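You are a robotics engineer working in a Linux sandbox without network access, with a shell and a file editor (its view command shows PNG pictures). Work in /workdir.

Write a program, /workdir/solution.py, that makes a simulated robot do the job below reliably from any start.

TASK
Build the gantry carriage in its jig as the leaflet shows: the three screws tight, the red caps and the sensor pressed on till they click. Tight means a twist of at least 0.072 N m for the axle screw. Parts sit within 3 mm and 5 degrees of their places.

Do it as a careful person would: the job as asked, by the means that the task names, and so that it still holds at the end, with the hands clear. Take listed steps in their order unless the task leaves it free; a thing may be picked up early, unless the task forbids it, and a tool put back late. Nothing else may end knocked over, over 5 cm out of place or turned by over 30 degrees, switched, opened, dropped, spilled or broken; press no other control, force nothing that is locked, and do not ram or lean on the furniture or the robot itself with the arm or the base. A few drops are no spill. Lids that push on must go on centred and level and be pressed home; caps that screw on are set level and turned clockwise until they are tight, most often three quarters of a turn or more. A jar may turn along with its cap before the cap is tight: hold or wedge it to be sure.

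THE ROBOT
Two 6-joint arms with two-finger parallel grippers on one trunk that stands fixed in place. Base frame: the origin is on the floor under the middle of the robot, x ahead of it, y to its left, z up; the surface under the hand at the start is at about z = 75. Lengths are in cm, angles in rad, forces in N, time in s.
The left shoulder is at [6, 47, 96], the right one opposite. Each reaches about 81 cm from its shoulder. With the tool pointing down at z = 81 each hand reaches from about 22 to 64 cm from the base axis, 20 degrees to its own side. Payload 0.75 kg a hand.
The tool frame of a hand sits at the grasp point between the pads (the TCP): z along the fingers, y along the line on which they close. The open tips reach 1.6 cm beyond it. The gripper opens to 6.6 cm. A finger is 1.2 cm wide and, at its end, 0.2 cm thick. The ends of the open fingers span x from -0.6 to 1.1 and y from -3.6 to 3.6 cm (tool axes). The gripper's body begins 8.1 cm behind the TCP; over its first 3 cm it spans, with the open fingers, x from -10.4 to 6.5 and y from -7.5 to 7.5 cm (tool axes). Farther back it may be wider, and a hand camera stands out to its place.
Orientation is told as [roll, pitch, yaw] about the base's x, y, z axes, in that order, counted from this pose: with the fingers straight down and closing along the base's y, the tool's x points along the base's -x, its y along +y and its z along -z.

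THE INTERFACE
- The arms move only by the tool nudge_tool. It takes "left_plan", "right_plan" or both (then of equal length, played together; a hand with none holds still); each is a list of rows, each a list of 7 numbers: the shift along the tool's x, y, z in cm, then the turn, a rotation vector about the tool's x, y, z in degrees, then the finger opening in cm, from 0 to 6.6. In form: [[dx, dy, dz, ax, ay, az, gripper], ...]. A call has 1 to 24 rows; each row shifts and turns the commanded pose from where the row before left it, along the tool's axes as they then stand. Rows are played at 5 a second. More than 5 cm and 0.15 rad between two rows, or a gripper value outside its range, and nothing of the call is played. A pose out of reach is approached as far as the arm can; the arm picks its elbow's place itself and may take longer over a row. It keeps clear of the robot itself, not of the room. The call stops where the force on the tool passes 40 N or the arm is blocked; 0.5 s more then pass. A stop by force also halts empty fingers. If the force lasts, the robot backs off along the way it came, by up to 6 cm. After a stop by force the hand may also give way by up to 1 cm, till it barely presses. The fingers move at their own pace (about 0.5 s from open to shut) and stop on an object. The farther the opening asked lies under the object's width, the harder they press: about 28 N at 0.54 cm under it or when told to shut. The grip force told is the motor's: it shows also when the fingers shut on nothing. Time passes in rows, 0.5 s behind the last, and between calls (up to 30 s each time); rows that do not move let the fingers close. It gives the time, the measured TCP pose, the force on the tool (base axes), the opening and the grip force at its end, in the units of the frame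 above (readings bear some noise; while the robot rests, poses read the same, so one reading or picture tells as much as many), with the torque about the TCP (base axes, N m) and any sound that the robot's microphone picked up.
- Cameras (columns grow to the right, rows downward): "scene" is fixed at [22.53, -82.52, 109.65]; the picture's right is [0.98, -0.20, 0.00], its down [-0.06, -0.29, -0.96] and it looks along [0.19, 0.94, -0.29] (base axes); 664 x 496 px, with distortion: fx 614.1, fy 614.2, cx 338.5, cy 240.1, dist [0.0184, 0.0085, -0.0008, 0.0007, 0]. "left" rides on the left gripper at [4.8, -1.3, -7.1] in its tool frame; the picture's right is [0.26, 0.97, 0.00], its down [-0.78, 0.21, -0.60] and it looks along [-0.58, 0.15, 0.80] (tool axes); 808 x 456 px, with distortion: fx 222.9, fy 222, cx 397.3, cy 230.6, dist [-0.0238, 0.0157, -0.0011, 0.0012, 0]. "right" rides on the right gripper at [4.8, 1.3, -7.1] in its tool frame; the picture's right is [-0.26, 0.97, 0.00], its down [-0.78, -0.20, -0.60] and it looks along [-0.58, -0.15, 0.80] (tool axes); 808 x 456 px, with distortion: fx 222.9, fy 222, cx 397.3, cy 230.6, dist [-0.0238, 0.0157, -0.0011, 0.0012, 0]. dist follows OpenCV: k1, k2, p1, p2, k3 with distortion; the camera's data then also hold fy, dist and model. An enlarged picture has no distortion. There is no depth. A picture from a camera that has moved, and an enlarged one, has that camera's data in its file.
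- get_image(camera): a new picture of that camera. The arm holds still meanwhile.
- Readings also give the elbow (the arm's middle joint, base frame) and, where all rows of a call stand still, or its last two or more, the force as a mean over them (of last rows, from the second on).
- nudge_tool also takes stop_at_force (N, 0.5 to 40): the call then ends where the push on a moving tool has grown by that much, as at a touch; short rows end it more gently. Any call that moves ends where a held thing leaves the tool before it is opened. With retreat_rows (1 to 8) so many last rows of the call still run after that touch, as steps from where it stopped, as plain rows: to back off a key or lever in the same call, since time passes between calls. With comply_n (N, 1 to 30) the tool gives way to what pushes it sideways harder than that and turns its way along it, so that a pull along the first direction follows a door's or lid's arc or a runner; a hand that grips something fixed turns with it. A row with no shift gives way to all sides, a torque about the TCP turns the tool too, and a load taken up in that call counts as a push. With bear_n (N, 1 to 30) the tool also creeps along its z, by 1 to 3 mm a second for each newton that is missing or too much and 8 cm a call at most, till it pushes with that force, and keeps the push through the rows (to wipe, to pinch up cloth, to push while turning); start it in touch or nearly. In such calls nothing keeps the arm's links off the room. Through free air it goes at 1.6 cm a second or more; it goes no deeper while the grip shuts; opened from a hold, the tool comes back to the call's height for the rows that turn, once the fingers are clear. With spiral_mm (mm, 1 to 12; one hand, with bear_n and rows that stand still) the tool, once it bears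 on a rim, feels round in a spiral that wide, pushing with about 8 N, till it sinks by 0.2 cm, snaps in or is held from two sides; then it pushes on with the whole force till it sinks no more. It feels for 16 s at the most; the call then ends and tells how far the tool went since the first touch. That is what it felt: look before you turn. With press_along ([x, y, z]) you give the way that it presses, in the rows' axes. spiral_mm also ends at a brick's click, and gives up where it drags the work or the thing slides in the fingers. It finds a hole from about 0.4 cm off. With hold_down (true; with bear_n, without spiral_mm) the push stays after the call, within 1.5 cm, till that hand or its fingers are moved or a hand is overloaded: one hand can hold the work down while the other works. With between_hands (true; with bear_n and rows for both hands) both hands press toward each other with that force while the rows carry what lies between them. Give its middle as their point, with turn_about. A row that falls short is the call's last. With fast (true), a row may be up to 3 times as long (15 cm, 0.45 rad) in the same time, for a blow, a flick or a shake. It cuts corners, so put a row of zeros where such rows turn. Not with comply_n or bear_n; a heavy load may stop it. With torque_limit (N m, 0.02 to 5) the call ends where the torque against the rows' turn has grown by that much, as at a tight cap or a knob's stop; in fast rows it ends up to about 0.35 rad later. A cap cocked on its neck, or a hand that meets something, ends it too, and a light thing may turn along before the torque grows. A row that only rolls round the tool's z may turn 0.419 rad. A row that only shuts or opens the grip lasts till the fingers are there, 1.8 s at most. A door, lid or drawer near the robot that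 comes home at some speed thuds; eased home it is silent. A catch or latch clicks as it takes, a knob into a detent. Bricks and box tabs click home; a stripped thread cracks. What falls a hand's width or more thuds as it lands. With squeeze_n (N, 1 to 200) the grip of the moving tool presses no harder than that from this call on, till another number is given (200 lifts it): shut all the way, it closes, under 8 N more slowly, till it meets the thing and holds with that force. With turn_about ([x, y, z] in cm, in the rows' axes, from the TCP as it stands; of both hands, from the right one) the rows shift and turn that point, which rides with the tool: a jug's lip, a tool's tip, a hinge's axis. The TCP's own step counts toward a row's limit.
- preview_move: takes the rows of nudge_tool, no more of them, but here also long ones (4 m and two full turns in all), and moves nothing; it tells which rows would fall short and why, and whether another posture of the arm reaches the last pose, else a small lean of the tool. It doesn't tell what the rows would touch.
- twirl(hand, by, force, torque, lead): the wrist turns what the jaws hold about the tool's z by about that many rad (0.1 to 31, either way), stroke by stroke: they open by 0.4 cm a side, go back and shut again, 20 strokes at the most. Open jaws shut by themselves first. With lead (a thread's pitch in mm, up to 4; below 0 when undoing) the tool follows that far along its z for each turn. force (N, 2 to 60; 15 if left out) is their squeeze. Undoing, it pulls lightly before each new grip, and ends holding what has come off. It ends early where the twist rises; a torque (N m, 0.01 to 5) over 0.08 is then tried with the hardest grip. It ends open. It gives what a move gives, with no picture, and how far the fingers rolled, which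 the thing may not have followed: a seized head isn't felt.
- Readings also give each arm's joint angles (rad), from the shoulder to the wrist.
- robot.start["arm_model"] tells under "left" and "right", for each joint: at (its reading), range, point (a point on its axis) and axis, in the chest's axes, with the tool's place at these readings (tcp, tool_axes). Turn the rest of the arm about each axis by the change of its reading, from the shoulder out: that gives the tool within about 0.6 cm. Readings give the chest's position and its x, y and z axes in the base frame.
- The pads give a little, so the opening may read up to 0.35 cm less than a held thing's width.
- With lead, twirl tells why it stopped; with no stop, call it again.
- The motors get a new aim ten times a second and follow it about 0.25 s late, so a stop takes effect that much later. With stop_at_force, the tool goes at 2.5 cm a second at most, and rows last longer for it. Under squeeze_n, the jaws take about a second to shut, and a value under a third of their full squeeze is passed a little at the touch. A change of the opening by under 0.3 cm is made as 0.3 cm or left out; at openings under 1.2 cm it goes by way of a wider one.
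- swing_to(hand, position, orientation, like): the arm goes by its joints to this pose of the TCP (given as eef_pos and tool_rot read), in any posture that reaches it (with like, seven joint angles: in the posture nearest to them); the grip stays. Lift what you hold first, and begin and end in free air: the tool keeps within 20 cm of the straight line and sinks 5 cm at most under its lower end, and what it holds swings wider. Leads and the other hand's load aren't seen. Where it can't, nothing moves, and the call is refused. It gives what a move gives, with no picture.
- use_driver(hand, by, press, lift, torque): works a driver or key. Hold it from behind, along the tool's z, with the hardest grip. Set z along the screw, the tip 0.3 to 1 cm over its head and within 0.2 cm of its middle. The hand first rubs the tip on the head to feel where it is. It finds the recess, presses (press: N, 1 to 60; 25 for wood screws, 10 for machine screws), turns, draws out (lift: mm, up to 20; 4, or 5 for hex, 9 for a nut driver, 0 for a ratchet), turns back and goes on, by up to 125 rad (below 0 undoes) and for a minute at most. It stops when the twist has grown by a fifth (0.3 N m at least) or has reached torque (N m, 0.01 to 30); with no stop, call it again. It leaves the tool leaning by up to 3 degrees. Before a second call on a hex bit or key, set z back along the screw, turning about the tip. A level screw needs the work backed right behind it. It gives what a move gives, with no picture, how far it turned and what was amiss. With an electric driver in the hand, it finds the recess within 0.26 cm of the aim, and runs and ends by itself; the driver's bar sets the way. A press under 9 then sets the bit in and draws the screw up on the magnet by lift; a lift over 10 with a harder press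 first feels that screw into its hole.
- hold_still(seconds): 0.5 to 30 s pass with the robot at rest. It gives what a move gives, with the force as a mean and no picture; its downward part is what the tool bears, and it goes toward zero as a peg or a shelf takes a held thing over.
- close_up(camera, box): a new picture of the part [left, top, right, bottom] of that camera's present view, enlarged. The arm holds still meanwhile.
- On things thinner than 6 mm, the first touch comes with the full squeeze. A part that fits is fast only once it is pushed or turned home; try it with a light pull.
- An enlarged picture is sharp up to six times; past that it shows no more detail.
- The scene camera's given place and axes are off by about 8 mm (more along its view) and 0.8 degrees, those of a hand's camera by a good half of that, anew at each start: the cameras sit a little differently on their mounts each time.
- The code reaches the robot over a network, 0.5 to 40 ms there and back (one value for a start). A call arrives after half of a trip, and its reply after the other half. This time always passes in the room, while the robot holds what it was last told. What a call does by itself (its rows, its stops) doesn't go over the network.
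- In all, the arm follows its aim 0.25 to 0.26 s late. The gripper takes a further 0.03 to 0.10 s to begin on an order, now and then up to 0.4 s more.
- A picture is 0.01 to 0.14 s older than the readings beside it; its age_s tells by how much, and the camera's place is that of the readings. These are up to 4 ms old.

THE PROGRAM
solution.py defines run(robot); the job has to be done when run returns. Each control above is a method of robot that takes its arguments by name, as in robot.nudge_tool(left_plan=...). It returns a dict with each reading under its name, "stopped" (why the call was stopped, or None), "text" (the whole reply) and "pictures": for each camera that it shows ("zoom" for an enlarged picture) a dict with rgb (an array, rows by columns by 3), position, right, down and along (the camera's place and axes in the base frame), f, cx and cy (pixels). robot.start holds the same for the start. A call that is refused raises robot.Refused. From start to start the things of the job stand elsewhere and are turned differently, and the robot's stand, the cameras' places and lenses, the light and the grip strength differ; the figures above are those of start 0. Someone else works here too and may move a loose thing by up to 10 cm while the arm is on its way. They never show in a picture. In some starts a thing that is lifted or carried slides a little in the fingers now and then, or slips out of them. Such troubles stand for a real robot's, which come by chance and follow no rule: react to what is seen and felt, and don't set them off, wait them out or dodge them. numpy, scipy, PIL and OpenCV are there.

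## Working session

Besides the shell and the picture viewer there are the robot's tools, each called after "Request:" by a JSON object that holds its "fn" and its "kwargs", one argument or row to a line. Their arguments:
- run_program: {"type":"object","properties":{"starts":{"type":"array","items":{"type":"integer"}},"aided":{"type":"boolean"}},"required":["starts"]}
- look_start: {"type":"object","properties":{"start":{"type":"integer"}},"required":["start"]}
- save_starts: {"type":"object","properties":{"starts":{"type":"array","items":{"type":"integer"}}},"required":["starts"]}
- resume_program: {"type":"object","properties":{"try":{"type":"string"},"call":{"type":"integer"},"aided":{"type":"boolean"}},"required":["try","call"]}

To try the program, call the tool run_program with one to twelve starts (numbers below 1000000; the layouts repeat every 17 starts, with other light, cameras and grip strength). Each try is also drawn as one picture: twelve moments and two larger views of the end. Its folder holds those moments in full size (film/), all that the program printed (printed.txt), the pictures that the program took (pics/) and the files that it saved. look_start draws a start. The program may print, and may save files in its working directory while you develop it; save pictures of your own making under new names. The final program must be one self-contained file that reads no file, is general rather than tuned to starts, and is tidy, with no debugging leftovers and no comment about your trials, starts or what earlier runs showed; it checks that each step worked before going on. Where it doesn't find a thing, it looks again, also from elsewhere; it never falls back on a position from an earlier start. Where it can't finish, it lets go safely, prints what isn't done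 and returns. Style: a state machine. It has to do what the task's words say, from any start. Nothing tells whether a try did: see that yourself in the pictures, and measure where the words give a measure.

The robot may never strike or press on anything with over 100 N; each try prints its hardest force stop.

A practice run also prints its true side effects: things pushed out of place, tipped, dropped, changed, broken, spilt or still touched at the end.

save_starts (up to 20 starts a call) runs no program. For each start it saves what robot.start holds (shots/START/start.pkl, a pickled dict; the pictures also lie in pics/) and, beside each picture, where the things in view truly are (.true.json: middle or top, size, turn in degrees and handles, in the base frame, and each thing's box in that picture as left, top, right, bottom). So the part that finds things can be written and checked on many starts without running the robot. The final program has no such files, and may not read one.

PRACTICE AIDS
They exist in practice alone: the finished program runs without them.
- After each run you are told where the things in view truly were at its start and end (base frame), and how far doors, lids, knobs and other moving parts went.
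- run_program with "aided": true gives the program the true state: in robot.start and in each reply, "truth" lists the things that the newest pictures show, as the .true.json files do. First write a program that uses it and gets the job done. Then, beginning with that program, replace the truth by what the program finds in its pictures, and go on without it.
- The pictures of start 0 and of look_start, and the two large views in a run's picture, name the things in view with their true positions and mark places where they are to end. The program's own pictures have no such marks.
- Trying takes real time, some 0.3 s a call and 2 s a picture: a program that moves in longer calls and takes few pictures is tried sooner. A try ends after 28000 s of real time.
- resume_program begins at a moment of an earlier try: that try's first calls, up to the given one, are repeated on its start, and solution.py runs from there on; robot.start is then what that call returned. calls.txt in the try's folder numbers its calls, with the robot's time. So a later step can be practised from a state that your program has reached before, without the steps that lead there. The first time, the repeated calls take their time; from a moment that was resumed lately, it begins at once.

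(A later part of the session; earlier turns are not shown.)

```bash
cd /workdir/dev; cat src/10_geometry.py src/20_shapes.py src/25_kinds.py src/30_pictures.py
```

```text
"""Builds the gantry carriage in its jig, step by step as the leaflet shows.

The hands first survey the bench and calibrate themselves on the jig. Every part then goes through
one state machine: find it, plan a grasp, pick it, fit it and inspect the result. Parts that lie
the wrong way up or out of the fitting hand's reach are set down once more on the way.
Lengths are in cm, angles in rad, forces in N. A pose is a 4 x 4 matrix.
"""
import itertools
from collections import Counter
from contextlib import suppress
from dataclasses import dataclass, field, replace
from enum import Enum, auto
from functools import cached_property, partial

import cv2
import numpy as np
from scipy import ndimage
from scipy.optimize import least_squares, minimize
from scipy.spatial import ConvexHull
from scipy.spatial.transform import Rotation

deg = np.radians
norm = np.linalg.norm
UP = np.array([0.0, 0.0, 1.0])
BENCH_TOP = 75.0
SCENE = lambda *a: None  # DEV


class Trouble(Exception):
    """A step did not work out; the state machine decides what to try next."""


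# ------------------------------------------------------------------------------------------ poses

def turn(axis, angle):
    """Pose that turns about coordinate axis 0, 1 or 2; an array of angles gives an array of poses."""
    angle = np.asarray(angle, float)
    pose = np.tile(np.eye(4), angle.shape + (1, 1))
    i, j = (axis + 1) % 3, (axis + 2) % 3
    pose[..., i, i] = pose[..., j, j] = np.cos(angle)
    pose[..., j, i] = np.sin(angle)
    pose[..., i, j] = -np.sin(angle)
    return pose


def shift(offset):
    offset = np.asarray(offset, float)
    pose = np.tile(np.eye(4), offset.shape[:-1] + (1, 1))
    pose[..., :3, 3] = offset
    return pose


def origin(pose):
    return pose[..., :3, 3]


def moved_to(pose, point):
    return shift(point - origin(pose)) @ pose


def lifted(pose, height):
    return shift(np.multiply.outer(height, UP)) @ pose


def invert(pose):
    return np.linalg.inv(pose)


def apply(pose, points):
    """Points carried by a pose; with an array of poses, a row of points for each."""
    points = np.asarray(points, float)
    carried = points @ np.swapaxes(pose[..., :3, :3], -1, -2)
    return carried + (origin(pose) if points.ndim == 1 else origin(pose)[..., None, :])


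def from_twist(twist):
    """Pose from a rotation vector followed by a shift."""
    pose = shift(twist[3:])
    pose[:3, :3] = Rotation.from_rotvec(twist[:3]).as_matrix()
    return pose


def to_twist(pose):
    return np.concatenate([Rotation.from_matrix(pose[..., :3, :3]).as_rotvec(), origin(pose)], -1)


def heading(vector):
    return np.arctan2(vector[..., 1], vector[..., 0])


def angle_between(a, b):
    return np.arctan2(norm(np.cross(a, b), axis=-1), (a * b).sum(-1))


def spread(angles, lengths):
    """Standard deviations of a twist: three angles in degrees and three lengths."""
    return np.r_[deg(np.broadcast_to(angles, 3)), np.broadcast_to(lengths, 3)]


def spiral(attempt):
    """Level offsets that spread out evenly from nothing, about a millimetre apart."""
    return 0.1 * np.sqrt(max(attempt, 0)) * np.array([np.cos(2.4 * attempt), np.sin(2.4 * attempt), 0])


def pointing(yaw, pitch=0.0, roll=0.0):
    """Tool attitude: fingers down, swung forward by pitch about the closing line, turned by yaw."""
    return turn(2, yaw) @ turn(0, roll) @ turn(1, np.pi - np.asarray(pitch))


# ------------------------------------------------------------------------------------- kinematics

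class Linkage:
    """The six joints of one arm. The side is +1 for the left arm and -1 for the right."""
    UPPER, CRANK, FORE, HAND = np.hypot(30.0, 6.0), np.arctan2(6.0, 30.0), 30.0, 19.97
    LOWEST, HIGHEST = np.array([[-1.2, -1.5, 0.45, -2.88, 0.17, -2.88], [1.6, 1.195, 2.75, 2.88, 2.08, 2.88]])
    EASY_RANGE = np.array([[-1.0, -1.4, 1.12, -0.8, 0.63, -2.73], [1.4, 1.06, 2.25, 0.8, 1.78, 2.73]])

    def __init__(self, side):
        self.sign = -side
        self.shoulder = np.array([6.0, 47.0 * side, 96.0])

    def frames(self, q):
        """The frame behind each joint, then that of the tool."""
        q = np.moveaxis(np.asarray(q), -1, 0)
        waist = shift(self.shoulder) @ turn(2, self.sign * q[0])
        upper = waist @ turn(1, q[1])
        fore = upper @ shift([6.0, 0.0, 30.0]) @ turn(1, q[2])
        wrist = fore @ shift(self.FORE * UP) @ turn(2, self.sign * q[3])
        bent = wrist @ turn(1, q[4])
        rolled = bent @ turn(2, self.sign * q[5])
        return waist, upper, fore, wrist, bent, rolled, rolled @ shift(self.HAND * UP)

    def pose(self, q):
        return self.frames(q)[-1]

    def steps(self, postures):
        """The twists from each posture's tool pose to the next, in the tool's axes."""
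        poses = self.pose(postures)
        return to_twist(invert(poses[:-1]) @ poses[1:])

    def jacobian(self, q, point):
        """How the joints turn the tool (rows 0 to 2) and move a point riding on it (rows 3 to 5)."""
        frames = self.frames(q)[:6]
        axes = np.array([f[:3, k] * (self.sign if k == 2 else 1) for f, k in zip(frames, (2, 1, 1, 2, 1, 2))])
        return np.vstack([axes.T, np.cross(axes, point - origin(np.array(frames))).T])

    def solve(self, pose):
        """Joint angles for a pose, or NaN where the arm is too short."""
        wrist = origin(pose) - self.HAND * pose[..., :3, 2] - self.shoulder
        cosine = ((wrist ** 2).sum(-1) - self.UPPER ** 2 - self.FORE ** 2) / (2 * self.UPPER * self.FORE)
        bend = np.arccos(np.where(abs(cosine) < 1, cosine, np.nan))
        lean = (np.arctan2(norm(wrist[..., :2], axis=-1), wrist[..., 2])
                - np.arctan2(self.FORE * np.sin(bend), self.UPPER + self.FORE * np.cos(bend)))
        rest = turn(1, -lean - bend) @ turn(2, -heading(wrist)) @ pose
        return np.stack([self.sign * heading(wrist), lean - self.CRANK, bend + self.CRANK,
                         self.sign * heading(rest[..., :3, 2]), np.arccos(np.clip(rest[..., 2, 2], -1, 1)),
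                         self.sign * np.arctan2(rest[..., 2, 1], -rest[..., 2, 0])], -1)

    def raised(self, q, height):
        """The posture with the tool so much higher, leaning outward where the arm would be too short."""
        pose = self.pose(q)
        outward = turn(2, heading(origin(pose) - self.shoulder))
        leans = outward @ turn(1, -deg(np.arange(40))) @ invert(outward)
        postures = self.solve(moved_to(leans @ pose, origin(pose) + height * UP))
        return postures[np.argmax(postures[:, 2] > min(q[2], self.LOWEST[2]) - 0.01)]

    def strain(self, q):
        """How awkward a posture is: small when easy, infinite when out of range."""
        with np.errstate(invalid='ignore'):
            inside = ((self.LOWEST < q) & (q < self.HIGHEST)).all(-1)
        tight = (q - np.clip(q, *self.EASY_RANGE)) ** 2 @ [25, 100, 10, 1.4, 11, 22]
        return np.where(inside, tight + 0.05 * q[..., 5] ** 2, np.inf)

    def load(self, q):
        """Rough torque of the arm's own weight about each joint, in N m."""
        elbow, wrist, tool = (origin(self.frames(q)[k]) for k in (2, 3, 6))
        torque = np.zeros(6)
        for point, weight, joints in (((self.shoulder + elbow) / 2, 8, 2), ((elbow + wrist) / 2, 8, 3),
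                                      (0.6 * wrist + 0.4 * tool, 9, 6)):
            torque[:joints] -= weight * self.jacobian(q, point)[5, :joints] / 100
        return torque


# ----------------------------------------------------------------------------------------- shapes

# Colour step from the outside to the inside of an edge; 'any' takes a step of whatever colour.
EDGE_COLOURS = dict(purple=(0, -0.9, 0.9), warm=(0.7, 0, -0.7), red=(0.8, -0.8, 0), blue=(0, -0.8, 0.8),
                    light=(0.35, 0.35, 0.35), dark=(-0.35, -0.35, -0.35), any=(0, 0, 0))


def circle(radius, z, centre=(0, 0), corners=32):
    a = np.arange(corners) * 2 * np.pi / corners
    return np.c_[centre[0] + radius * np.cos(a), centre[1] + radius * np.sin(a), np.full(corners, z)]


def oblong(length, width, z, radius=0.0, centre=(0, 0)):
    arc = np.linspace(0, np.pi / 2, 5 if radius else 1)
    corners = [np.c_[sx * (length / 2 - radius) + radius * np.cos(arc + k * np.pi / 2),
                     sy * (width / 2 - radius) + radius * np.sin(arc + k * np.pi / 2)]
               for k, (sx, sy) in enumerate(((1, 1), (-1, 1), (-1, -1), (1, -1)))]
    return np.c_[np.vstack(corners) + centre, np.full(4 * len(arc), z)]


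def lathe(profile, centre=(0, 0), corners=32):
    return np.vstack([circle(radius, z, centre, corners) for radius, z in profile])


def slab(length, width, bottom, top, radius=0.0, bevel=0.0, centre=(0, 0)):
    levels = ((bevel, bottom), (0, bottom + bevel), (0, top - bevel), (bevel, top))
    return np.unique(np.vstack([oblong(length - 2 * inset, width - 2 * inset, z, max(radius - inset, 0), centre)
                                for inset, z in levels]), axis=0)


def rounded_bar(width, bottom, top, radius):
    return np.vstack([oblong(*2 * [width - 2 * radius * (1 - np.cos(a))], z, max(radius * np.cos(a), 1e-3))
                      for a in np.linspace(0, np.pi / 2, 4)
                      for z in (bottom + radius * (1 - np.sin(a)), top - radius * (1 - np.sin(a)))])


class Shape:
    """Convex solids and flat outlines on them, each with the colour step that shows at its edges.

    A bore is a prism along z, given by its corners, that can be seen through. The solids of a plain shape do not
    stand out against each other. Blur tells how far an edge may show beside its place.
    """

    def __init__(self, solids, outlines=(), bore=None, plain=False, blur=0.01):
        self.bore, self.plain, self.blur = bore, plain, blur
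        self.solids = [points for points, _ in solids]
        self.points = np.vstack(self.solids)
        self.planes, edges = [], []
        for points, colour in solids:
            hull = ConvexHull(points)
            self.planes.append(np.unique(hull.equations.round(5), axis=0))
            normals = hull.equations[:, :3]
            for face, k in itertools.product(range(len(normals) if colour else 0), range(3)):
                other = hull.neighbors[face, k]
                if other > face and normals[face] @ normals[other] < 0.99999:
                    ends = points[np.delete(hull.simplices[face], k)]
                    edges.append([*ends, normals[face], normals[other], normals[face] + normals[other],
                                  EDGE_COLOURS[colour]])
        for points, colour in outlines:
            following = np.roll(points, -1, 0)
            normal = np.cross(points, following).sum(0)
            normal /= norm(normal)
            edges += [[a, b, normal, np.zeros(3), np.cross(b - a, normal), EDGE_COLOURS[colour]]
                      for a, b in zip(points, following)]
        edges = np.array(edges, float).reshape(-1, 6, 3).transpose(1, 0, 2)
        self.start, self.end, self.face, self.other_face, self.outward, self.colour = edges

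    @cached_property
    def surface(self):
        """Points on the solids, so close together that no post slips between them."""
        corners = np.vstack([solid[ConvexHull(solid).simplices] for solid in self.solids])
        points = np.linspace(corners, np.roll(corners, 1, 1), 20).reshape(-1, 3)
        points = points[points[:, 2].argsort()]
        return points[np.unique((points / (0.8, 0.8, 2.0)).round(), axis=0, return_index=True)[1]]

    def hides(self, eye, points, margin=-0.015):
        """Which of the points lie behind one of the solids, grown by the margin."""
        hidden = np.zeros(len(points), bool)
        for planes in self.planes:
            slope = (points - eye) @ planes[:, :3].T
            crossing = (margin - planes[:, :3] @ eye - planes[:, 3]) / np.where(abs(slope) < 1e-9, 1e-9, slope)
            enter, leave = np.where(slope < 0, crossing, 0).max(1), np.where(slope >= 0, crossing, 9).min(1)
            hidden |= (enter < leave) & (enter < 1 - 0.12 / norm(points - eye, axis=1))
        if self.bore is not None:
            mouth = points + (eye - points) * ((self.bore[0, 2] - points[:, 2]) / (eye[2] - points[:, 2]))[:, None]
            sides = ConvexHull(self.bore[:, :2]).equations
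            hidden &= (np.stack([mouth, points])[..., :2] @ sides[:, :2].T + sides[:, 2]).max((0, 2)) > 0.002
        return hidden

    def visible_edges(self, eye, gap):
        """Edge points an angle apart as seen from the eye, with their direction, outward side and colour."""
        sight = eye - (self.start + self.end) / 2
        distance = norm(sight, axis=1)
        grazing = 0.12 * distance * ~self.other_face.any(1)
        shown = np.flatnonzero(((self.face * sight).sum(1) > grazing) != ((self.other_face * sight).sum(1) > 0))
        along = self.end - self.start
        lengths = (norm(np.cross(along, sight), axis=1) / distance ** 2)[shown]
        marks = np.arange(gap / 2, lengths.sum(), gap)
        k = np.searchsorted(np.cumsum(lengths), marks)
        edge = shown[k]
        points = self.end[edge] - ((np.cumsum(lengths)[k] - marks) / lengths[k])[:, None] * along[edge]
        keep = ~self.hides(eye, points)
        if self.plain:
            keep &= ~(self.other_face[edge].any(1) & self.hides(eye, 2 * (points + 0.1 * self.outward[edge]) - eye))
        return points[keep], along[edge][keep], self.outward[edge][keep], self.colour[edge][keep]


def tube(shape, bore, corners=32, outlines=()):
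    """A hollow part as it shows against any background, with both rims of its bore, which tell its tilt."""
    rims = [circle(bore, z, corners=corners) for z in (0.08, shape.points[:, 2].max() - 0.08)]
    return Shape([(solid, 'any') for solid in shape.solids], [(rim, 'any') for rim in rims] + list(outlines), rims[1])


# The jig's frame lies on the bench under its middle, with x towards the pair of posts.
POSTS = ((3.6, 4.2), (3.6, -4.2), (-3.6, 0.0))
BASE_TOP, POST_TOP = 1.35, 4.5
PINS, STUD = ((-2.0, 3.8), (-2.0, -3.8)), (3.8, 0.0)
PLATE_TOP, PIN_FOOT, PIN_TOP, STUD_TOP = 0.6, 0.8, 3.1, 1.3

JIG = Shape([(slab(14.4, 16.4, 0, 0.57, 0.6, 0.04), 'dark'), (slab(11, 13, 0.57, BASE_TOP, 0.75, 0.05), None)]
            + [(slab(*size, 0.57, 1.2, 0, 0.1, (sx * x, sy * y)), 'warm')
               for size, x, y in (((0.8, 2.0), 5.93, 4.7), ((2.0, 0.8), 3.7, 6.93)) for sx in (1, -1) for sy in (1, -1)]
            + [(lathe([(0.5, BASE_TOP), (0.5, POST_TOP - 0.1), (0.4, POST_TOP)], post), 'any') for post in POSTS],
            [(oblong(11, 13, BASE_TOP, 0.75), 'purple'), (oblong(1.1, 4.4, BASE_TOP + 0.01, 0, (0.6, 0)), 'light')])
JIG_BASE, JIG_TOP = (Shape([(solid, None) for solid in solids]) for solids in (JIG.solids[:1], JIG.solids[1:]))

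ROUND_SPACER_SHAPE = Shape([(lathe([(0.74, 0), (0.8, 0.06), (0.8, 0.94), (0.74, 1)]), None)],
                           [(circle(0.8, 0.945), 'light'), (circle(0.52, 0.92), 'dark')])
HEX_SPACER_SHAPE = Shape([(lathe([(0.92, 0), (0.98, 0.05), (0.98, 0.95), (0.92, 1)], corners=6), None)],
< truncated lines 313-493 >
...ose(self.joints)
        return self.tool_pose

    @property
    def camera(self):
        return self.tool @ self.hand.mount()

    def pixels(self, points):
        local = apply(invert(self.camera), points)
        x, y = np.moveaxis(local[..., :2] / np.maximum(local[..., 2:], 0.01), -1, 0)
        k1, k2, p1, p2, _ = self.distortion
        r2 = np.minimum(x * x + y * y, 6)
        gain = 1 + k1 * r2 + k2 * r2 * r2
        return np.stack([x * gain + 2 * p1 * x * y + p2 * (r2 + 2 * x * x),
                         y * gain + 2 * p2 * x * y + p1 * (r2 + 2 * y * y)], -1) * self.focal + self.centre

    def on_level(self, pixels, z):
        """Where the rays of these pixels meet the level z."""
        lens = np.array([[self.focal[0], 0, self.centre[0]], [0, self.focal[1], self.centre[1]], [0, 0, 1]])
        flat = cv2.undistortPoints(np.asarray(pixels, float).reshape(-1, 1, 2), lens, self.distortion)[:, 0]
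        rays = np.c_[flat, np.ones(len(flat))] @ self.camera[:3, :3].T
        eye = origin(self.camera)
        return eye + rays * ((z - eye[2]) / np.minimum(rays[:, 2], -1e-3))[:, None]

    def contains(self, pixels, border=4):
        return ((pixels >= border) & (pixels < self.size - border)).all(-1)

    def sample(self, image, pixels):
        return cv2.remap(image, pixels.astype(np.float32), None, cv2.INTER_LINEAR, borderMode=cv2.BORDER_REPLICATE)

    def screens(self, margin=0.15):
        """The hand's own fingers, as things that hide edges."""
        return [(fingers(self.opening), self.tool, margin)]

    def silhouette(self, things, grow=0):
        """The mask of these shapes, each given with its pose."""
        mask = np.zeros(self.rgb.shape[:2], np.uint8)
        for shape, pose, *_ in things:
            for solid in shape.solids:
                corners, ahead = self.pixels(apply(pose, solid)), apply(invert(self.camera) @ pose, solid)[:, 2].min() > 0.5
                if ahead or self.contains(corners, -200).any():
                    cv2.fillConvexPoly(mask, cv2.convexHull(np.clip(corners, -2e4, 2e4).round().astype(np.int32)), 1)
        return cv2.dilate(mask, np.ones((2 * grow + 1,) * 2, np.uint8)) > 0

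    @cached_property
    def own_fingers(self):
        return self.silhouette(self.screens(), 6).astype(np.uint8)

    @cached_property
    def tint(self):
        """Red and blue against green, as logarithms."""
        logs = np.log(self.rgb + 6)
        return logs[..., [0, 2]] - logs[..., [1]]

    @cached_property
    def strangeness(self):
        """How far each pixel is from showing the green mat: above 1 it shows something else."""
        green = (self.tint[..., 0] < -0.25) & (abs(self.tint[..., 1] + 0.25) < 0.25)
        if green.sum() < 500:
            return np.full(green.shape, 2, np.float32)
        return np.maximum(norm(self.tint - np.median(self.tint[green], 0), axis=2) / 0.2,
                          0.3 * np.median(self.rgb[green, 1]) / (self.rgb[..., 1] + 1))

    def slide_onto(self, shape, pose, play, glossy=False, ground=False):
        """Slides a shape over the bench, by so many cm at most, to cover best what is not mat.

        Of a glossy shape only the top counts, for its sides mirror the mat. The mask of further ground counts as mat.
        Returns the slide, and the shares of the shape and of its surroundings that then show as mat.
        """
        eye, solids = origin(self.camera), [apply(pose, solid) for solid in shape.solids]
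        green = -0.75 - 5 * self.tint[..., 0] if glossy else np.maximum(1.5 - self.strangeness, ground)
        for points in solids if glossy else ():
            points[:, 2] = points[:, 2].max()
        level, cell = solids[0][:, 2].mean(), min(0.05 + 0.01 * np.ptp(shape.points), 0.2)
        shadows = [(eye + (points - eye) * (level - eye[2]) / np.minimum(points[:, 2:] - eye[2], 0.3 * (level - eye[2])))[:, :2]
                   for points in solids]
        corner, reach = np.vstack(shadows).min(0) - 6 * cell, int(play / cell)
        inside = np.zeros((np.ptp(np.vstack(shadows), axis=0) / cell + 13).astype(int), np.float32)
        for shadow in shadows:
            cv2.fillConvexPoly(inside, cv2.convexHull((16 * (shadow - corner)[:, ::-1] / cell).astype(np.int32)), 1, 8, 4)
        around = cv2.dilate(inside, cv2.getStructuringElement(cv2.MORPH_ELLIPSE, (11, 11))) - inside
        grid = corner + cell * (np.moveaxis(np.indices(np.add(inside.shape, 2 * reach)), 0, -1) - reach)
        pixels = self.pixels(np.insert(grid, 2, level, axis=2))
        shown = (self.contains(pixels, 1) & ~self.sample(self.own_fingers, pixels).astype(bool)).astype(np.float32)
        mat = shown * np.clip(self.sample(green, pixels), 0, 1)
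        slides = cell * (np.moveaxis(np.indices((2 * reach + 1,) * 2), 0, -1) - reach)
        votes = cv2.matchTemplate(shown / 2 - mat, inside / inside.sum() - around / around.sum(), cv2.TM_CCORR)
        best = np.unravel_index((votes - 0.02 * norm(slides, axis=2)).argmax(), votes.shape)
        shares = (cv2.matchTemplate(mat, region, cv2.TM_CCORR)[best] / region.sum() for region in (inside, around))
        return np.r_[slides[best], 0], *shares

    def blobs(self, level, known):
        """The things on the mat outside the known mask, each with its outline on the bench and its colour's name."""
        mask = cv2.morphologyEx((self.strangeness > 1).astype(np.uint8), cv2.MORPH_CLOSE, np.ones((3, 3))) & ~known
        _, labels, boxes, _ = cv2.connectedComponentsWithStats(mask)
        for label, (left, top, width, height, area) in enumerate(boxes[1:], 1):
            if area >= 6 and self.contains(np.array([[left, top], [left + width, top + height]]), 2).all():
                rows, columns = np.nonzero(labels[top:top + height, left:left + width] == label)
                outline = cv2.convexHull(np.c_[columns + left, rows + top].astype(np.int32))[:, 0]
                yield self.on_level(outline, level), self.colour_name((rows + top, columns + left))

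    def colour_name(self, region):
        """The colour of what is not mat in a region of the picture."""
        colours = self.rgb[region][self.strangeness[region] > 1]
        if not len(colours):
            return None
        red, green, blue = colours.mean(0)
        tests = dict(red=red > 1.4 * green, blue=blue > 1.6 * red and blue > 1.15 * green, yellow=red > 1.3 * blue,
                     black=np.percentile(colours, 75) < 0.45 * np.median(self.rgb[self.strangeness < 1, 1]), grey=True)
        return next(name for name, passed in tests.items() if passed)

    def edge_points(self, shape, pose, screens):
        """Visible edge points of a shape, with their pixels, outward normals in the picture and colours."""
        eye = origin(self.camera)
        points, along, outward, colours = shape.visible_edges(apply(invert(pose), eye), 4 / self.focal[0])
        pixels = self.pixels(apply(pose, points))
        keep = self.contains(pixels)
        for screen, where, margin in screens:
            keep[keep] = ~screen.hides(apply(invert(where), eye), apply(invert(where) @ pose, points[keep]), margin)
        along, outward = (self.pixels(apply(pose, points + 1e-3 * d)) - pixels for d in (along, outward))
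        normals = along[:, ::-1] * [1, -1] / (norm(along, axis=1)[:, None] + 1e-12)
        normals *= np.sign((normals * outward).sum(1))[:, None]
        return points[keep], pixels[keep], normals[keep], colours[keep]

    def edge_strength(self, pixels, normals, colours, reach):
        """The fitting colour step along each normal, from -reach to +reach pixels."""
        offsets = np.arange(-reach - 1, reach + 2)
        profile = self.sample(self.rgb, pixels[:, None] + offsets[:, None] * normals[:, None])
        step = (profile[:, :-2] - profile[:, 2:]) / 2
        return np.where(colours.any(1)[:, None], (step * colours[:, None]).sum(2), norm(step, axis=2) / 2)

    def nearest_edges(self, pixels, normals, colours, reach):
        """The pixel of the best edge along each normal, and how far it can be trusted."""
        strength = self.edge_strength(pixels, normals, colours, reach)
        offsets = np.arange(1 - reach, reach)
        before, at, after = strength[:, :-2], strength[:, 1:-1], strength[:, 2:]
        peaks = np.maximum(at, 0) * ((at >= before) & (at > after))
        best = np.arange(len(pixels)), (np.sqrt(peaks) * np.exp(-0.8 * (offsets / reach) ** 2)).argmax(1)
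        fine = 0.5 * (before - after)[best] / np.minimum((before - 2 * at + after)[best], -1e-6)
        offset = offsets[best[1]] + np.clip(fine, -0.5, 0.5)
        return pixels + offset[:, None] * normals, np.clip((peaks[best] - 2) / 6, 0, 1)

    def best_slide(self, pixels, normals, colours, slide):
        """The shift of all edge points together, up to so many pixels, that meets most edges."""
        reach = int(1.5 * slide) + 1
        strength = np.sqrt(np.maximum(self.edge_strength(pixels, normals, colours, reach), 0))
        strength = cv2.blur(strength.astype(np.float32), (5, 1))
        steps = np.arange(-slide, slide + 1, max(1, slide // 15))
        shifts = np.stack(np.meshgrid(steps, steps), -1).reshape(-1, 2)
        votes = strength[np.arange(len(pixels)), (shifts @ normals.T).round().astype(int) + reach].mean(1)
        return shifts[votes.argmax()], votes.max()

    def match(self, shape, guess, sigma, screens=(), pivot=None, reach=12, slide=0):
        """Fits a shape to the edges. Sigma tells how far the guess may be off, in the pivot's frame."""
        pivot = guess if pivot is None else pivot
        inside, prior = invert(pivot) @ guess, np.diag(sigma ** -2.0)
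        twist, pose = np.zeros(6), guess

        def step(points, normals, misses, weights):
            local = apply(from_twist(twist) @ inside, points)
            moves = [np.cross(axis, local - twist[3:]) for axis in np.eye(3)] + [0 * local + axis for axis in np.eye(3)]
            pixels = self.pixels(apply(pivot, local + 1e-4 * np.array([0 * local] + moves)))
            slopes = 1e4 * ((pixels[1:] - pixels[0]) * normals).sum(2)
            covariance = invert((slopes * weights) @ slopes.T + prior)
            return covariance @ (slopes @ (weights * misses) - prior @ twist), covariance

        blur = shape.blur * self.focal[0] / norm(origin(guess) - origin(self.camera))
        for span in [0] * bool(slide) + [max(round(reach * k), 3, int(2 + blur)) for k in (1, 1, 0.67, 0.5, 0.33, 0, 0)]:
            points, pixels, normals, colours = self.edge_points(shape, pose, screens)
            if len(points) < 10:
                return Match(guess, 0.0)
            if span:
                targets, trust = self.nearest_edges(pixels, normals, colours, span)
            else:
                targets, trust = pixels + self.best_slide(pixels, normals, colours, slide)[0], 1
            for width in (1.2 * span, 0.8 * span, 0.55 * span) if span else (None,):
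                misses = ((targets - self.pixels(apply(pose, points))) * normals).sum(1)
                weights = 0.15 if width is None else np.maximum(1 - (misses / width) ** 2, 0) ** 2 * (3 / width) ** 2
                change, covariance = step(points, normals, misses, trust * weights * min(1, 60 / len(points)))
                twist = twist + change
                pose = pivot @ from_twist(twist) @ inside
        return Match(pose, float(((abs(misses) < 1 + blur) & (trust > 0.2)).mean()), covariance)

    def best_match(self, shape, guesses, sigma, **options):
        return max((self.match(shape, guess, sigma, **options) for guess in guesses), key=lambda match: match.score)

    def match_screw(self, guesses, screens, jig):
        """Fits a screw on the mat or the jig's dark base. It mirrors them, save where it throws the view upward."""
        middle = self.pixels(apply(guesses[0], SCREW.middle))
        scale = 25 * norm(origin(guesses[0]) - origin(self.camera)) / self.focal[0]  # window pixels per pixel
        window = middle + (np.stack(np.meshgrid(np.arange(100), np.arange(100)), -1) - 50) / scale
        hidden = self.silhouette([*screens, (JIG_TOP, jig)], 3)
        base = self.silhouette([(JIG_BASE, jig)]) & ~hidden
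        shine = np.clip(self.strangeness - 0.5, 0, 1)
        if base.any():
            near = ndimage.distance_transform_edt(~base) < 15 / scale
            shine[near] *= np.clip(2.5 * (self.rgb[near, 0] / (np.median(self.rgb[base, 0]) + 1) - 1.25), 0, 1)
        shown = 1 - self.sample(hidden.astype(np.float32), window)
        seen = cv2.GaussianBlur(self.sample(shine, window), (0, 0), 1.2) * shown
        normals = np.cross(SCREW_FACETS[:, 2] - SCREW_FACETS[:, 0], SCREW_FACETS[:, 3] - SCREW_FACETS[:, 1])
        normals /= norm(normals, axis=1)[:, None]
        recess = SCREW_FACETS[:, :, 2].min(1) > 1.6

        def draw(pose):
            view = SCREW.middle - apply(invert(pose), origin(self.camera))
            facing = normals @ view / norm(view)
            rising = (view / norm(view) - 2 * facing[:, None] * normals) @ pose[2, :3]
            shade = np.where(recess, 1, np.clip(0.5 + 2 * rising, 0, 1))
            corners = (16 * (100 + 2 * scale * (self.pixels(apply(pose, SCREW_FACETS)) - middle))).astype(np.int32)
            drawn = np.zeros((200, 200), np.float32)
            for k in np.flatnonzero(facing < 0)[::1 if view[2] < 0 else -1]:
                cv2.fillConvexPoly(drawn, corners[k], float(shade[k]), cv2.LINE_8, 4)
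            return cv2.GaussianBlur(drawn, (0, 0), 2.4)[::2, ::2]

        def slid(guess):
            drawn = draw(guess)[22:78, 22:78].copy()
            votes = 2 * cv2.matchTemplate(seen, drawn, cv2.TM_CCORR) - cv2.matchTemplate(shown, drawn ** 2, cv2.TM_CCORR)
            before, after = self.on_level([middle, middle + (np.array(cv2.minMaxLoc(votes)[3]) - 22) / scale], origin(guess)[2])
            return min(guess, shift(after - before) @ guess, key=difference)

        def difference(pose):
            drawn = draw(pose) * shown
            ends = apply(invert(jig) @ pose, np.outer((0, SCREW_LENGTH), UP))[:, :2]
            tip_on_base, head_on_base = (abs(ends) < JIG_BASE.points.max(0)[:2]).all(1)
            unlikely = head_on_base or tip_on_base != (pose[2, 2] < 0)  # only the base can raise its tip
            return ((drawn - seen) ** 2).sum() / ((drawn ** 2).sum() + (seen ** 2).sum() + 1e-6) + 0.12 * unlikely

        def moved(guess, move):
            pivot = shift(apply(guess, SCREW.middle))
            return pivot @ shift([move[0], move[1], 0]) @ turn(2, move[2]) @ invert(pivot) @ guess

        matches = []
        for guess in sorted(map(slid, guesses), key=difference)[:3]:
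            fit = minimize(lambda move: difference(moved(guess, move)), np.zeros(3), method='Nelder-Mead',
                           options=dict(initial_simplex=0.2 * np.eye(4, 3), xatol=0.005, fatol=0.001))
            matches.append(Match(moved(guess, fit.x), 1 - 1.5 * fit.fun))
        return max(matches, key=lambda match: match.score)
```

```bash
cd /workdir/dev; sed -n 125,182p src/20_shapes.py; cat src/25_kinds.py; sed -n 1,45p src/30_pictures.py
```

```text
JIG_BASE, JIG_TOP = (Shape([(solid, None) for solid in solids]) for solids in (JIG.solids[:1], JIG.solids[1:]))

ROUND_SPACER_SHAPE = Shape([(lathe([(0.74, 0), (0.8, 0.06), (0.8, 0.94), (0.74, 1)]), None)],
                           [(circle(0.8, 0.945), 'light'), (circle(0.52, 0.92), 'dark')])
HEX_SPACER_SHAPE = Shape([(lathe([(0.92, 0), (0.98, 0.05), (0.98, 0.95), (0.92, 1)], corners=6), None)],
                         [(circle(0.98, 0.955, corners=6), 'warm'), (circle(0.52, 0.92, corners=6), 'dark')])
BEARING = [(circle(1.15, 1.1), 'dark'), (circle(0.73, 1.1), 'light')]
WHEEL_SHAPE = Shape([(lathe([(1.61, 0), (1.95, 0.3), (1.95, 0.8), (1.61, 1.1)]), 'light')], BEARING)
PLATE_SHAPE = Shape([(slab(10.4, 12.4, 0, PLATE_TOP, 0.7, 0.04), None),
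               (slab(2.4, 3.6, 0.5, 2.6, 0.25, 0.1, (0.2, 0)), 'dark'), (slab(0.7, 1.3, 0.55, STUD_TOP, 0, 0.08, STUD), 'warm')]
              + [(lathe(profile, pin), 'any') for pin in PINS for profile in (
                  [(0.4, PIN_FOOT), (0.4, PIN_TOP - 0.12), (0.28, PIN_TOP)], [(0.6, PLATE_TOP), (0.6, PIN_FOOT)])],
              [(oblong(10.3, 12.3, PLATE_TOP, 0.65), 'light')] + [(circle(0.35, PLATE_TOP, post), 'any') for post in POSTS])
SCREW_LENGTH, SCREW_TRAVEL = 1.6, 0.5
SHANK, HEAD = [(0.18, 0), (0.25, 0.1), (0.25, 1.2)], [(0.455, 1.2), (0.455, 1.41), (0.435, 1.53), (0.365, 1.6)]
SCREW_SHAPE = Shape([(lathe(profile, corners=16), 'any') for profile in (SHANK, HEAD)],
                    [(circle(radius, 1.6, corners=16), 'any') for radius in (0.275, 0.365)])
SCREW_RINGS = lathe(SHANK + HEAD + [(0.275, 1.601), (0.01, 1.601)], corners=16).reshape(-1, 16, 3)
SCREW_FACETS = np.stack([SCREW_RINGS[:-1], np.roll(SCREW_RINGS[:-1], -1, 1), np.roll(SCREW_RINGS[1:], -1, 1),
                         SCREW_RINGS[1:]], 2).reshape(-1, 4, 3)
IDLER_SHAPE = Shape([(lathe([(1.2, 0), (1.2, 0.1), (1.05, 0.2)]), 'blue'), (lathe([(1.05, 0.2), (1.05, 1.2)]), None),
               (lathe([(1.05, 1.2), (1.2, 1.3), (1.2, 1.4)]), 'blue')], [(circle(0.5, 1.4), 'dark')])
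CAP_SHAPE = Shape([(lathe([(0.67, 0), (0.7, 0.03), (0.7, 0.98), (0.58, 1.1)]), 'red')])
SENSOR_SHAPE = Shape([(slab(1.56, 2.76, 0, 0.98, 0, 0.05), 'dark')]
                     + [(slab(1.56, 0.87, 0.93, 2.16, 0, 0.05, (0, y)), 'dark') for y in (0.945, -0.945)],
                     [(circle(0.14, 2.17, (0, y), 12), 'red') for y in (0.945, -0.945)], plain=True, blur=0.06)

# The electric driver's frame lies at its tip. The red end of its bar points along -x.
DRIVER_SHAPE = Shape([(lathe([(0.07, 0), (0.29, 0.72), (0.29, 2.35)]), 'any'), (lathe([(0.33, 2.31), (0.33, 8.62)]), 'any'),
                      (lathe([(0.79, 8.55), (1.43, 9.28), (1.43, 11.17)]), 'dark'),
                      (slab(3.06, 0.78, 9.68, 10.6, 0, 0.04, (-1.53, 0)), 'red'), (rounded_bar(4.17, 11.07, 21.85, 0.6), 'warm')])

# The stand with its two drivers and the screw bar are fitted beside the jig.
STAND_TOP, STAND_PLACE, DRIVER_PLACE = 7.0, shift([12.0, -25.0, 0]), shift([0.1, 4.3, 0.9])
STAND_BLOCK = Shape([(slab(6.9, 19, 0, STAND_TOP), None)])
STAND_SHAPE = Shape([(solid, None) for solid in (
    STAND_BLOCK.points, slab(3.7, 3.9, 12, 22.4, centre=(-0.3, 4.25)), slab(6.6, 0.9, 12, 13, centre=(-0.3, 4.25)),
    lathe([(1.3, 10), (1.3, 12)], (-0.1, 4.2), 12), lathe([(1.4, 10), (1.4, 19.3)], (0, -4), 12))])
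BAR_SHAPE = Shape([(slab(3.2, 12.5, 0, 1.7), None), (slab(2, 15.6, 0, 0.3), None)])
JIG_FITTINGS = ((STAND_SHAPE, STAND_PLACE), (BAR_SHAPE, shift([3.0, -20.5, 0])))

TIP = np.array([0.38, 0.0, 1.65])  # middle between the ends of the fingers, in the tool frame
TIP_HALF_WIDTH = 0.49


def finger_section(depth, opening):
    """Corners of one finger's cross-section, so far behind its end."""
    taper = min(depth, 7.5)
    xs = (TIP[0] - TIP_HALF_WIDTH - 0.36 * taper, TIP[0] + TIP_HALF_WIDTH + 0.2 * taper)
    ys = (opening / 2 + 0.097 * taper, opening / 2 + min(0.16 + 0.447 * depth, 3.0))
    return np.array([(x, y, TIP[2] - depth) for x in xs for y in ys])


def fingers(opening, length=9.5):
    finger = np.vstack([finger_section(min(depth, length), opening) for depth in (0, 6.4, 9.5)])
    return Shape([(finger, 'dark'), (finger * [1, -1, 1], 'dark')])


# ------------------------------------------------------------------------------------------ parts

@dataclass
class Grasp:
    """A pose of the tool in a part's frame, the part's width there and what speaks against it.

    A rough grasp does not hold the part in a known way, and serves only to carry it elsewhere.
    """
    pose: np.ndarray
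    width: float
    cost: float
    rough: bool = False

    def holds(self, opening):
        return (0.3 if self.rough else self.width - 0.45) < opening < self.width + 0.2


def pinches(centre, width, reach, pitches, yaws=(0,), offsets=(0,)):
    """Grasps whose fingertips go so far beyond a point of the part, from several directions (degrees)."""
    return [Grasp(shift(centre) @ pointing(deg(yaw), deg(pitch)) @ shift([offset, 0, reach] - TIP), width, abs(offset))
            for yaw, pitch, offset in itertools.product(yaws, pitches, offsets)]


@dataclass(eq=False)
class Kind:
    """A sort of part. Its frame lies in the middle of its underside, as it sits in the carriage."""
    name: str
    shape: Shape
    colour: str
    folds: int  # how often it looks the same in a turn about its axis
    grasps: list
    tips: tuple = (0,)  # the ways it is found lying, in degrees about its y axis
    rests: tuple = (0,)  # the ways it may be set down; from nearly upright it rights itself
    close_shape: Shape = None  # what shows of it from close by, off the mat
    clicks: bool = False
    least_score: float = 0.62  # how well a picture must match for it to count as found

    def __post_init__(self):
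        self.close_shape = self.close_shape or self.shape
        self.symmetries = turn(2, np.arange(self.folds) * 2 * np.pi / self.folds)
        self.middle = self.shape.points[:, 2].max() / 2 * UP
        self.radius = norm(self.shape.points - self.middle, axis=1).max()

    def lying(self, place, yaw, tip):
        """Its pose with the middle over a place on the bench."""
        pose = turn(1, deg(tip)) @ shift(-self.middle)
        return shift(place - apply(pose, self.shape.points)[:, 2].min() * UP) @ turn(2, yaw) @ pose

    def settled(self, pose, level):
        """How it comes to lie on the bench from about this pose."""
        tip = min(self.tips, key=lambda tip: abs(deg(tip) - angle_between(pose[:3, 2], UP)))
        yaw = heading(pose[:3, 2]) if tip else heading(pose[:3, 1]) - np.pi / 2
        return self.lying(np.r_[apply(pose, self.middle)[:2], level], yaw, tip)

    def guesses(self, place, yaw):
        """The ways it may lie at a place, of which the first has this yaw."""
        turns = {SCREW: 12, SENSOR: 20}.get(self) or {ROUND: 1, 6: 3}.get(self.folds, 8)
        yaws = yaw + np.arange(turns) * 2 * np.pi / turns / (6 if self.folds == 6 else 1)
        return [self.lying(place, yaw, tip) for yaw in yaws for tip in self.tips]


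ROUND = 24
LEANS = range(-45, 46, 5)
ROUND_SPACER = Kind('round spacer', ROUND_SPACER_SHAPE, 'grey', ROUND, pinches((0, 0, 0.62), 1.6, 0.27, LEANS),
                    close_shape=tube(ROUND_SPACER_SHAPE, 0.52))
HEX_SPACER = Kind('hexagon spacer', HEX_SPACER_SHAPE, 'yellow', 6, pinches((0, 0, 0.62), 1.7, 0.27, LEANS),
                  close_shape=tube(HEX_SPACER_SHAPE, 0.52, 6))
WHEEL = Kind('guide wheel', WHEEL_SHAPE, 'grey', ROUND, pinches((0, 0, 0.6), 3.9, 0.32, LEANS),
             close_shape=tube(WHEEL_SHAPE, 0.52, outlines=BEARING))
PLATE = Kind('tool plate', PLATE_SHAPE, 'grey', 1, pinches((0.2, 0, 1.65), 3.6, 0.6, LEANS, (0, 180))
             + pinches((0.2, 0, 1.65), 2.4, 0.6, LEANS, (90, 270)))
SCREW = Kind('axle screw', SCREW_SHAPE, 'grey', ROUND,
             pinches((0, 0, 1.34), 0.9, 0.22, range(-110, 111, 5), offsets=(-0.16, 0, 0.16)), (78, 115), (78,))
IDLER = Kind('belt idler', IDLER_SHAPE, 'blue', ROUND, pinches((0, 0, 0.9), 2.4, 0.4, LEANS),
             close_shape=tube(IDLER_SHAPE, 0.42))
CAP = Kind('idler cap', CAP_SHAPE, 'red', ROUND, pinches((0, 0, 0.7), 1.4, 0.3, LEANS), clicks=True)
SENSOR = Kind('home sensor', SENSOR_SHAPE, 'black', 2, pinches((0, 0, 1.2), 2.8, 0.35, range(-120, 121, 10))
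              + [Grasp(shift([0, y, 1.1]) @ turn(1, deg(side)) @ grasp.pose, 2.2, 0.5) for y in (-0.85, 0.85)
                 for side in (-90, 90) for grasp in pinches((0, 0, 0), 2.2, 0.3, LEANS, (90, 270))], (90, 0), (90, 0, 20),
              clicks=True, least_score=0.45)
# The driver is held from the side with the camera on top, which lets the right hand reach every screw and see the tip.
DRIVER_GRIP, DRIVER_WEIGHT = 16.3, 3.0
DRIVER = Kind('electric driver', DRIVER_SHAPE, 'orange', 1,
              [Grasp(shift([0.6, 0, DRIVER_GRIP]) @ pointing(0, np.pi / 2) @ turn(2, np.pi) @ shift(-TIP), 4.2, 0.0)])
KINDS = (ROUND_SPACER, HEX_SPACER, WHEEL, PLATE, SCREW, IDLER, CAP, SENSOR)


@dataclass(eq=False)
class Part:
    kind: Kind
    pose: np.ndarray
    fitted: bool = False
    credit: float = 1.0  # how sure it is that there is such a part
    failed_grasps: list = field(default_factory=list)  # tool poses

    @property
    def middle(self):
        return apply(self.pose, self.kind.middle)


# --------------------------------------------------------------------------------------- pictures

@dataclass
class Match:
    """Where a shape was found in a picture, the share of its edges that showed, and the fit's covariance."""
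    pose: np.ndarray
    score: float
    covariance: np.ndarray = None


class Picture:
    """A picture of a hand's camera, placed in the room by that hand's present calibration."""

    def __init__(self, hand, data):
        self.hand, self.joints, self.opening = hand, hand.joints, hand.opening
        self.data = data
        self.rgb = cv2.GaussianBlur(data['rgb'].astype(np.float32), (0, 0), 0.8)
        self.size = np.array(self.rgb.shape[1::-1])
        self.focal = np.array([data['f'], data.get('fy', data['f'])], float)
        self.centre = np.array([data['cx'], data['cy']], float)
        self.distortion = np.array(data.get('dist', np.zeros(5)), float)
        self.calibration = None

    @property
    def tool(self):
        if self.calibration is not self.hand.calibration:
            self.calibration = self.hand.calibration
            self.tool_pose = self.hand.true_pose(self.joints)
        return self.tool_pose

    @property
    def camera(self):
        return self.tool @ self.hand.mount()

    def pixels(self, points):
        local = apply(invert(self.camera), points)
        x, y = np.moveaxis(local[..., :2] / np.maximum(local[..., 2:], 0.01), -1, 0)
        k1, k2, p1, p2, _ = self.distortion
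        r2 = np.minimum(x * x + y * y, 6)
        gain = 1 + k1 * r2 + k2 * r2 * r2
        return np.stack([x * gain + 2 * p1 * x * y + p2 * (r2 + 2 * x * x),
                         y * gain + 2 * p2 * x * y + p1 * (r2 + 2 * y * y)], -1) * self.focal + self.centre

    def on_level(self, pixels, z):
        """Where the rays of these pixels meet the level z."""
```

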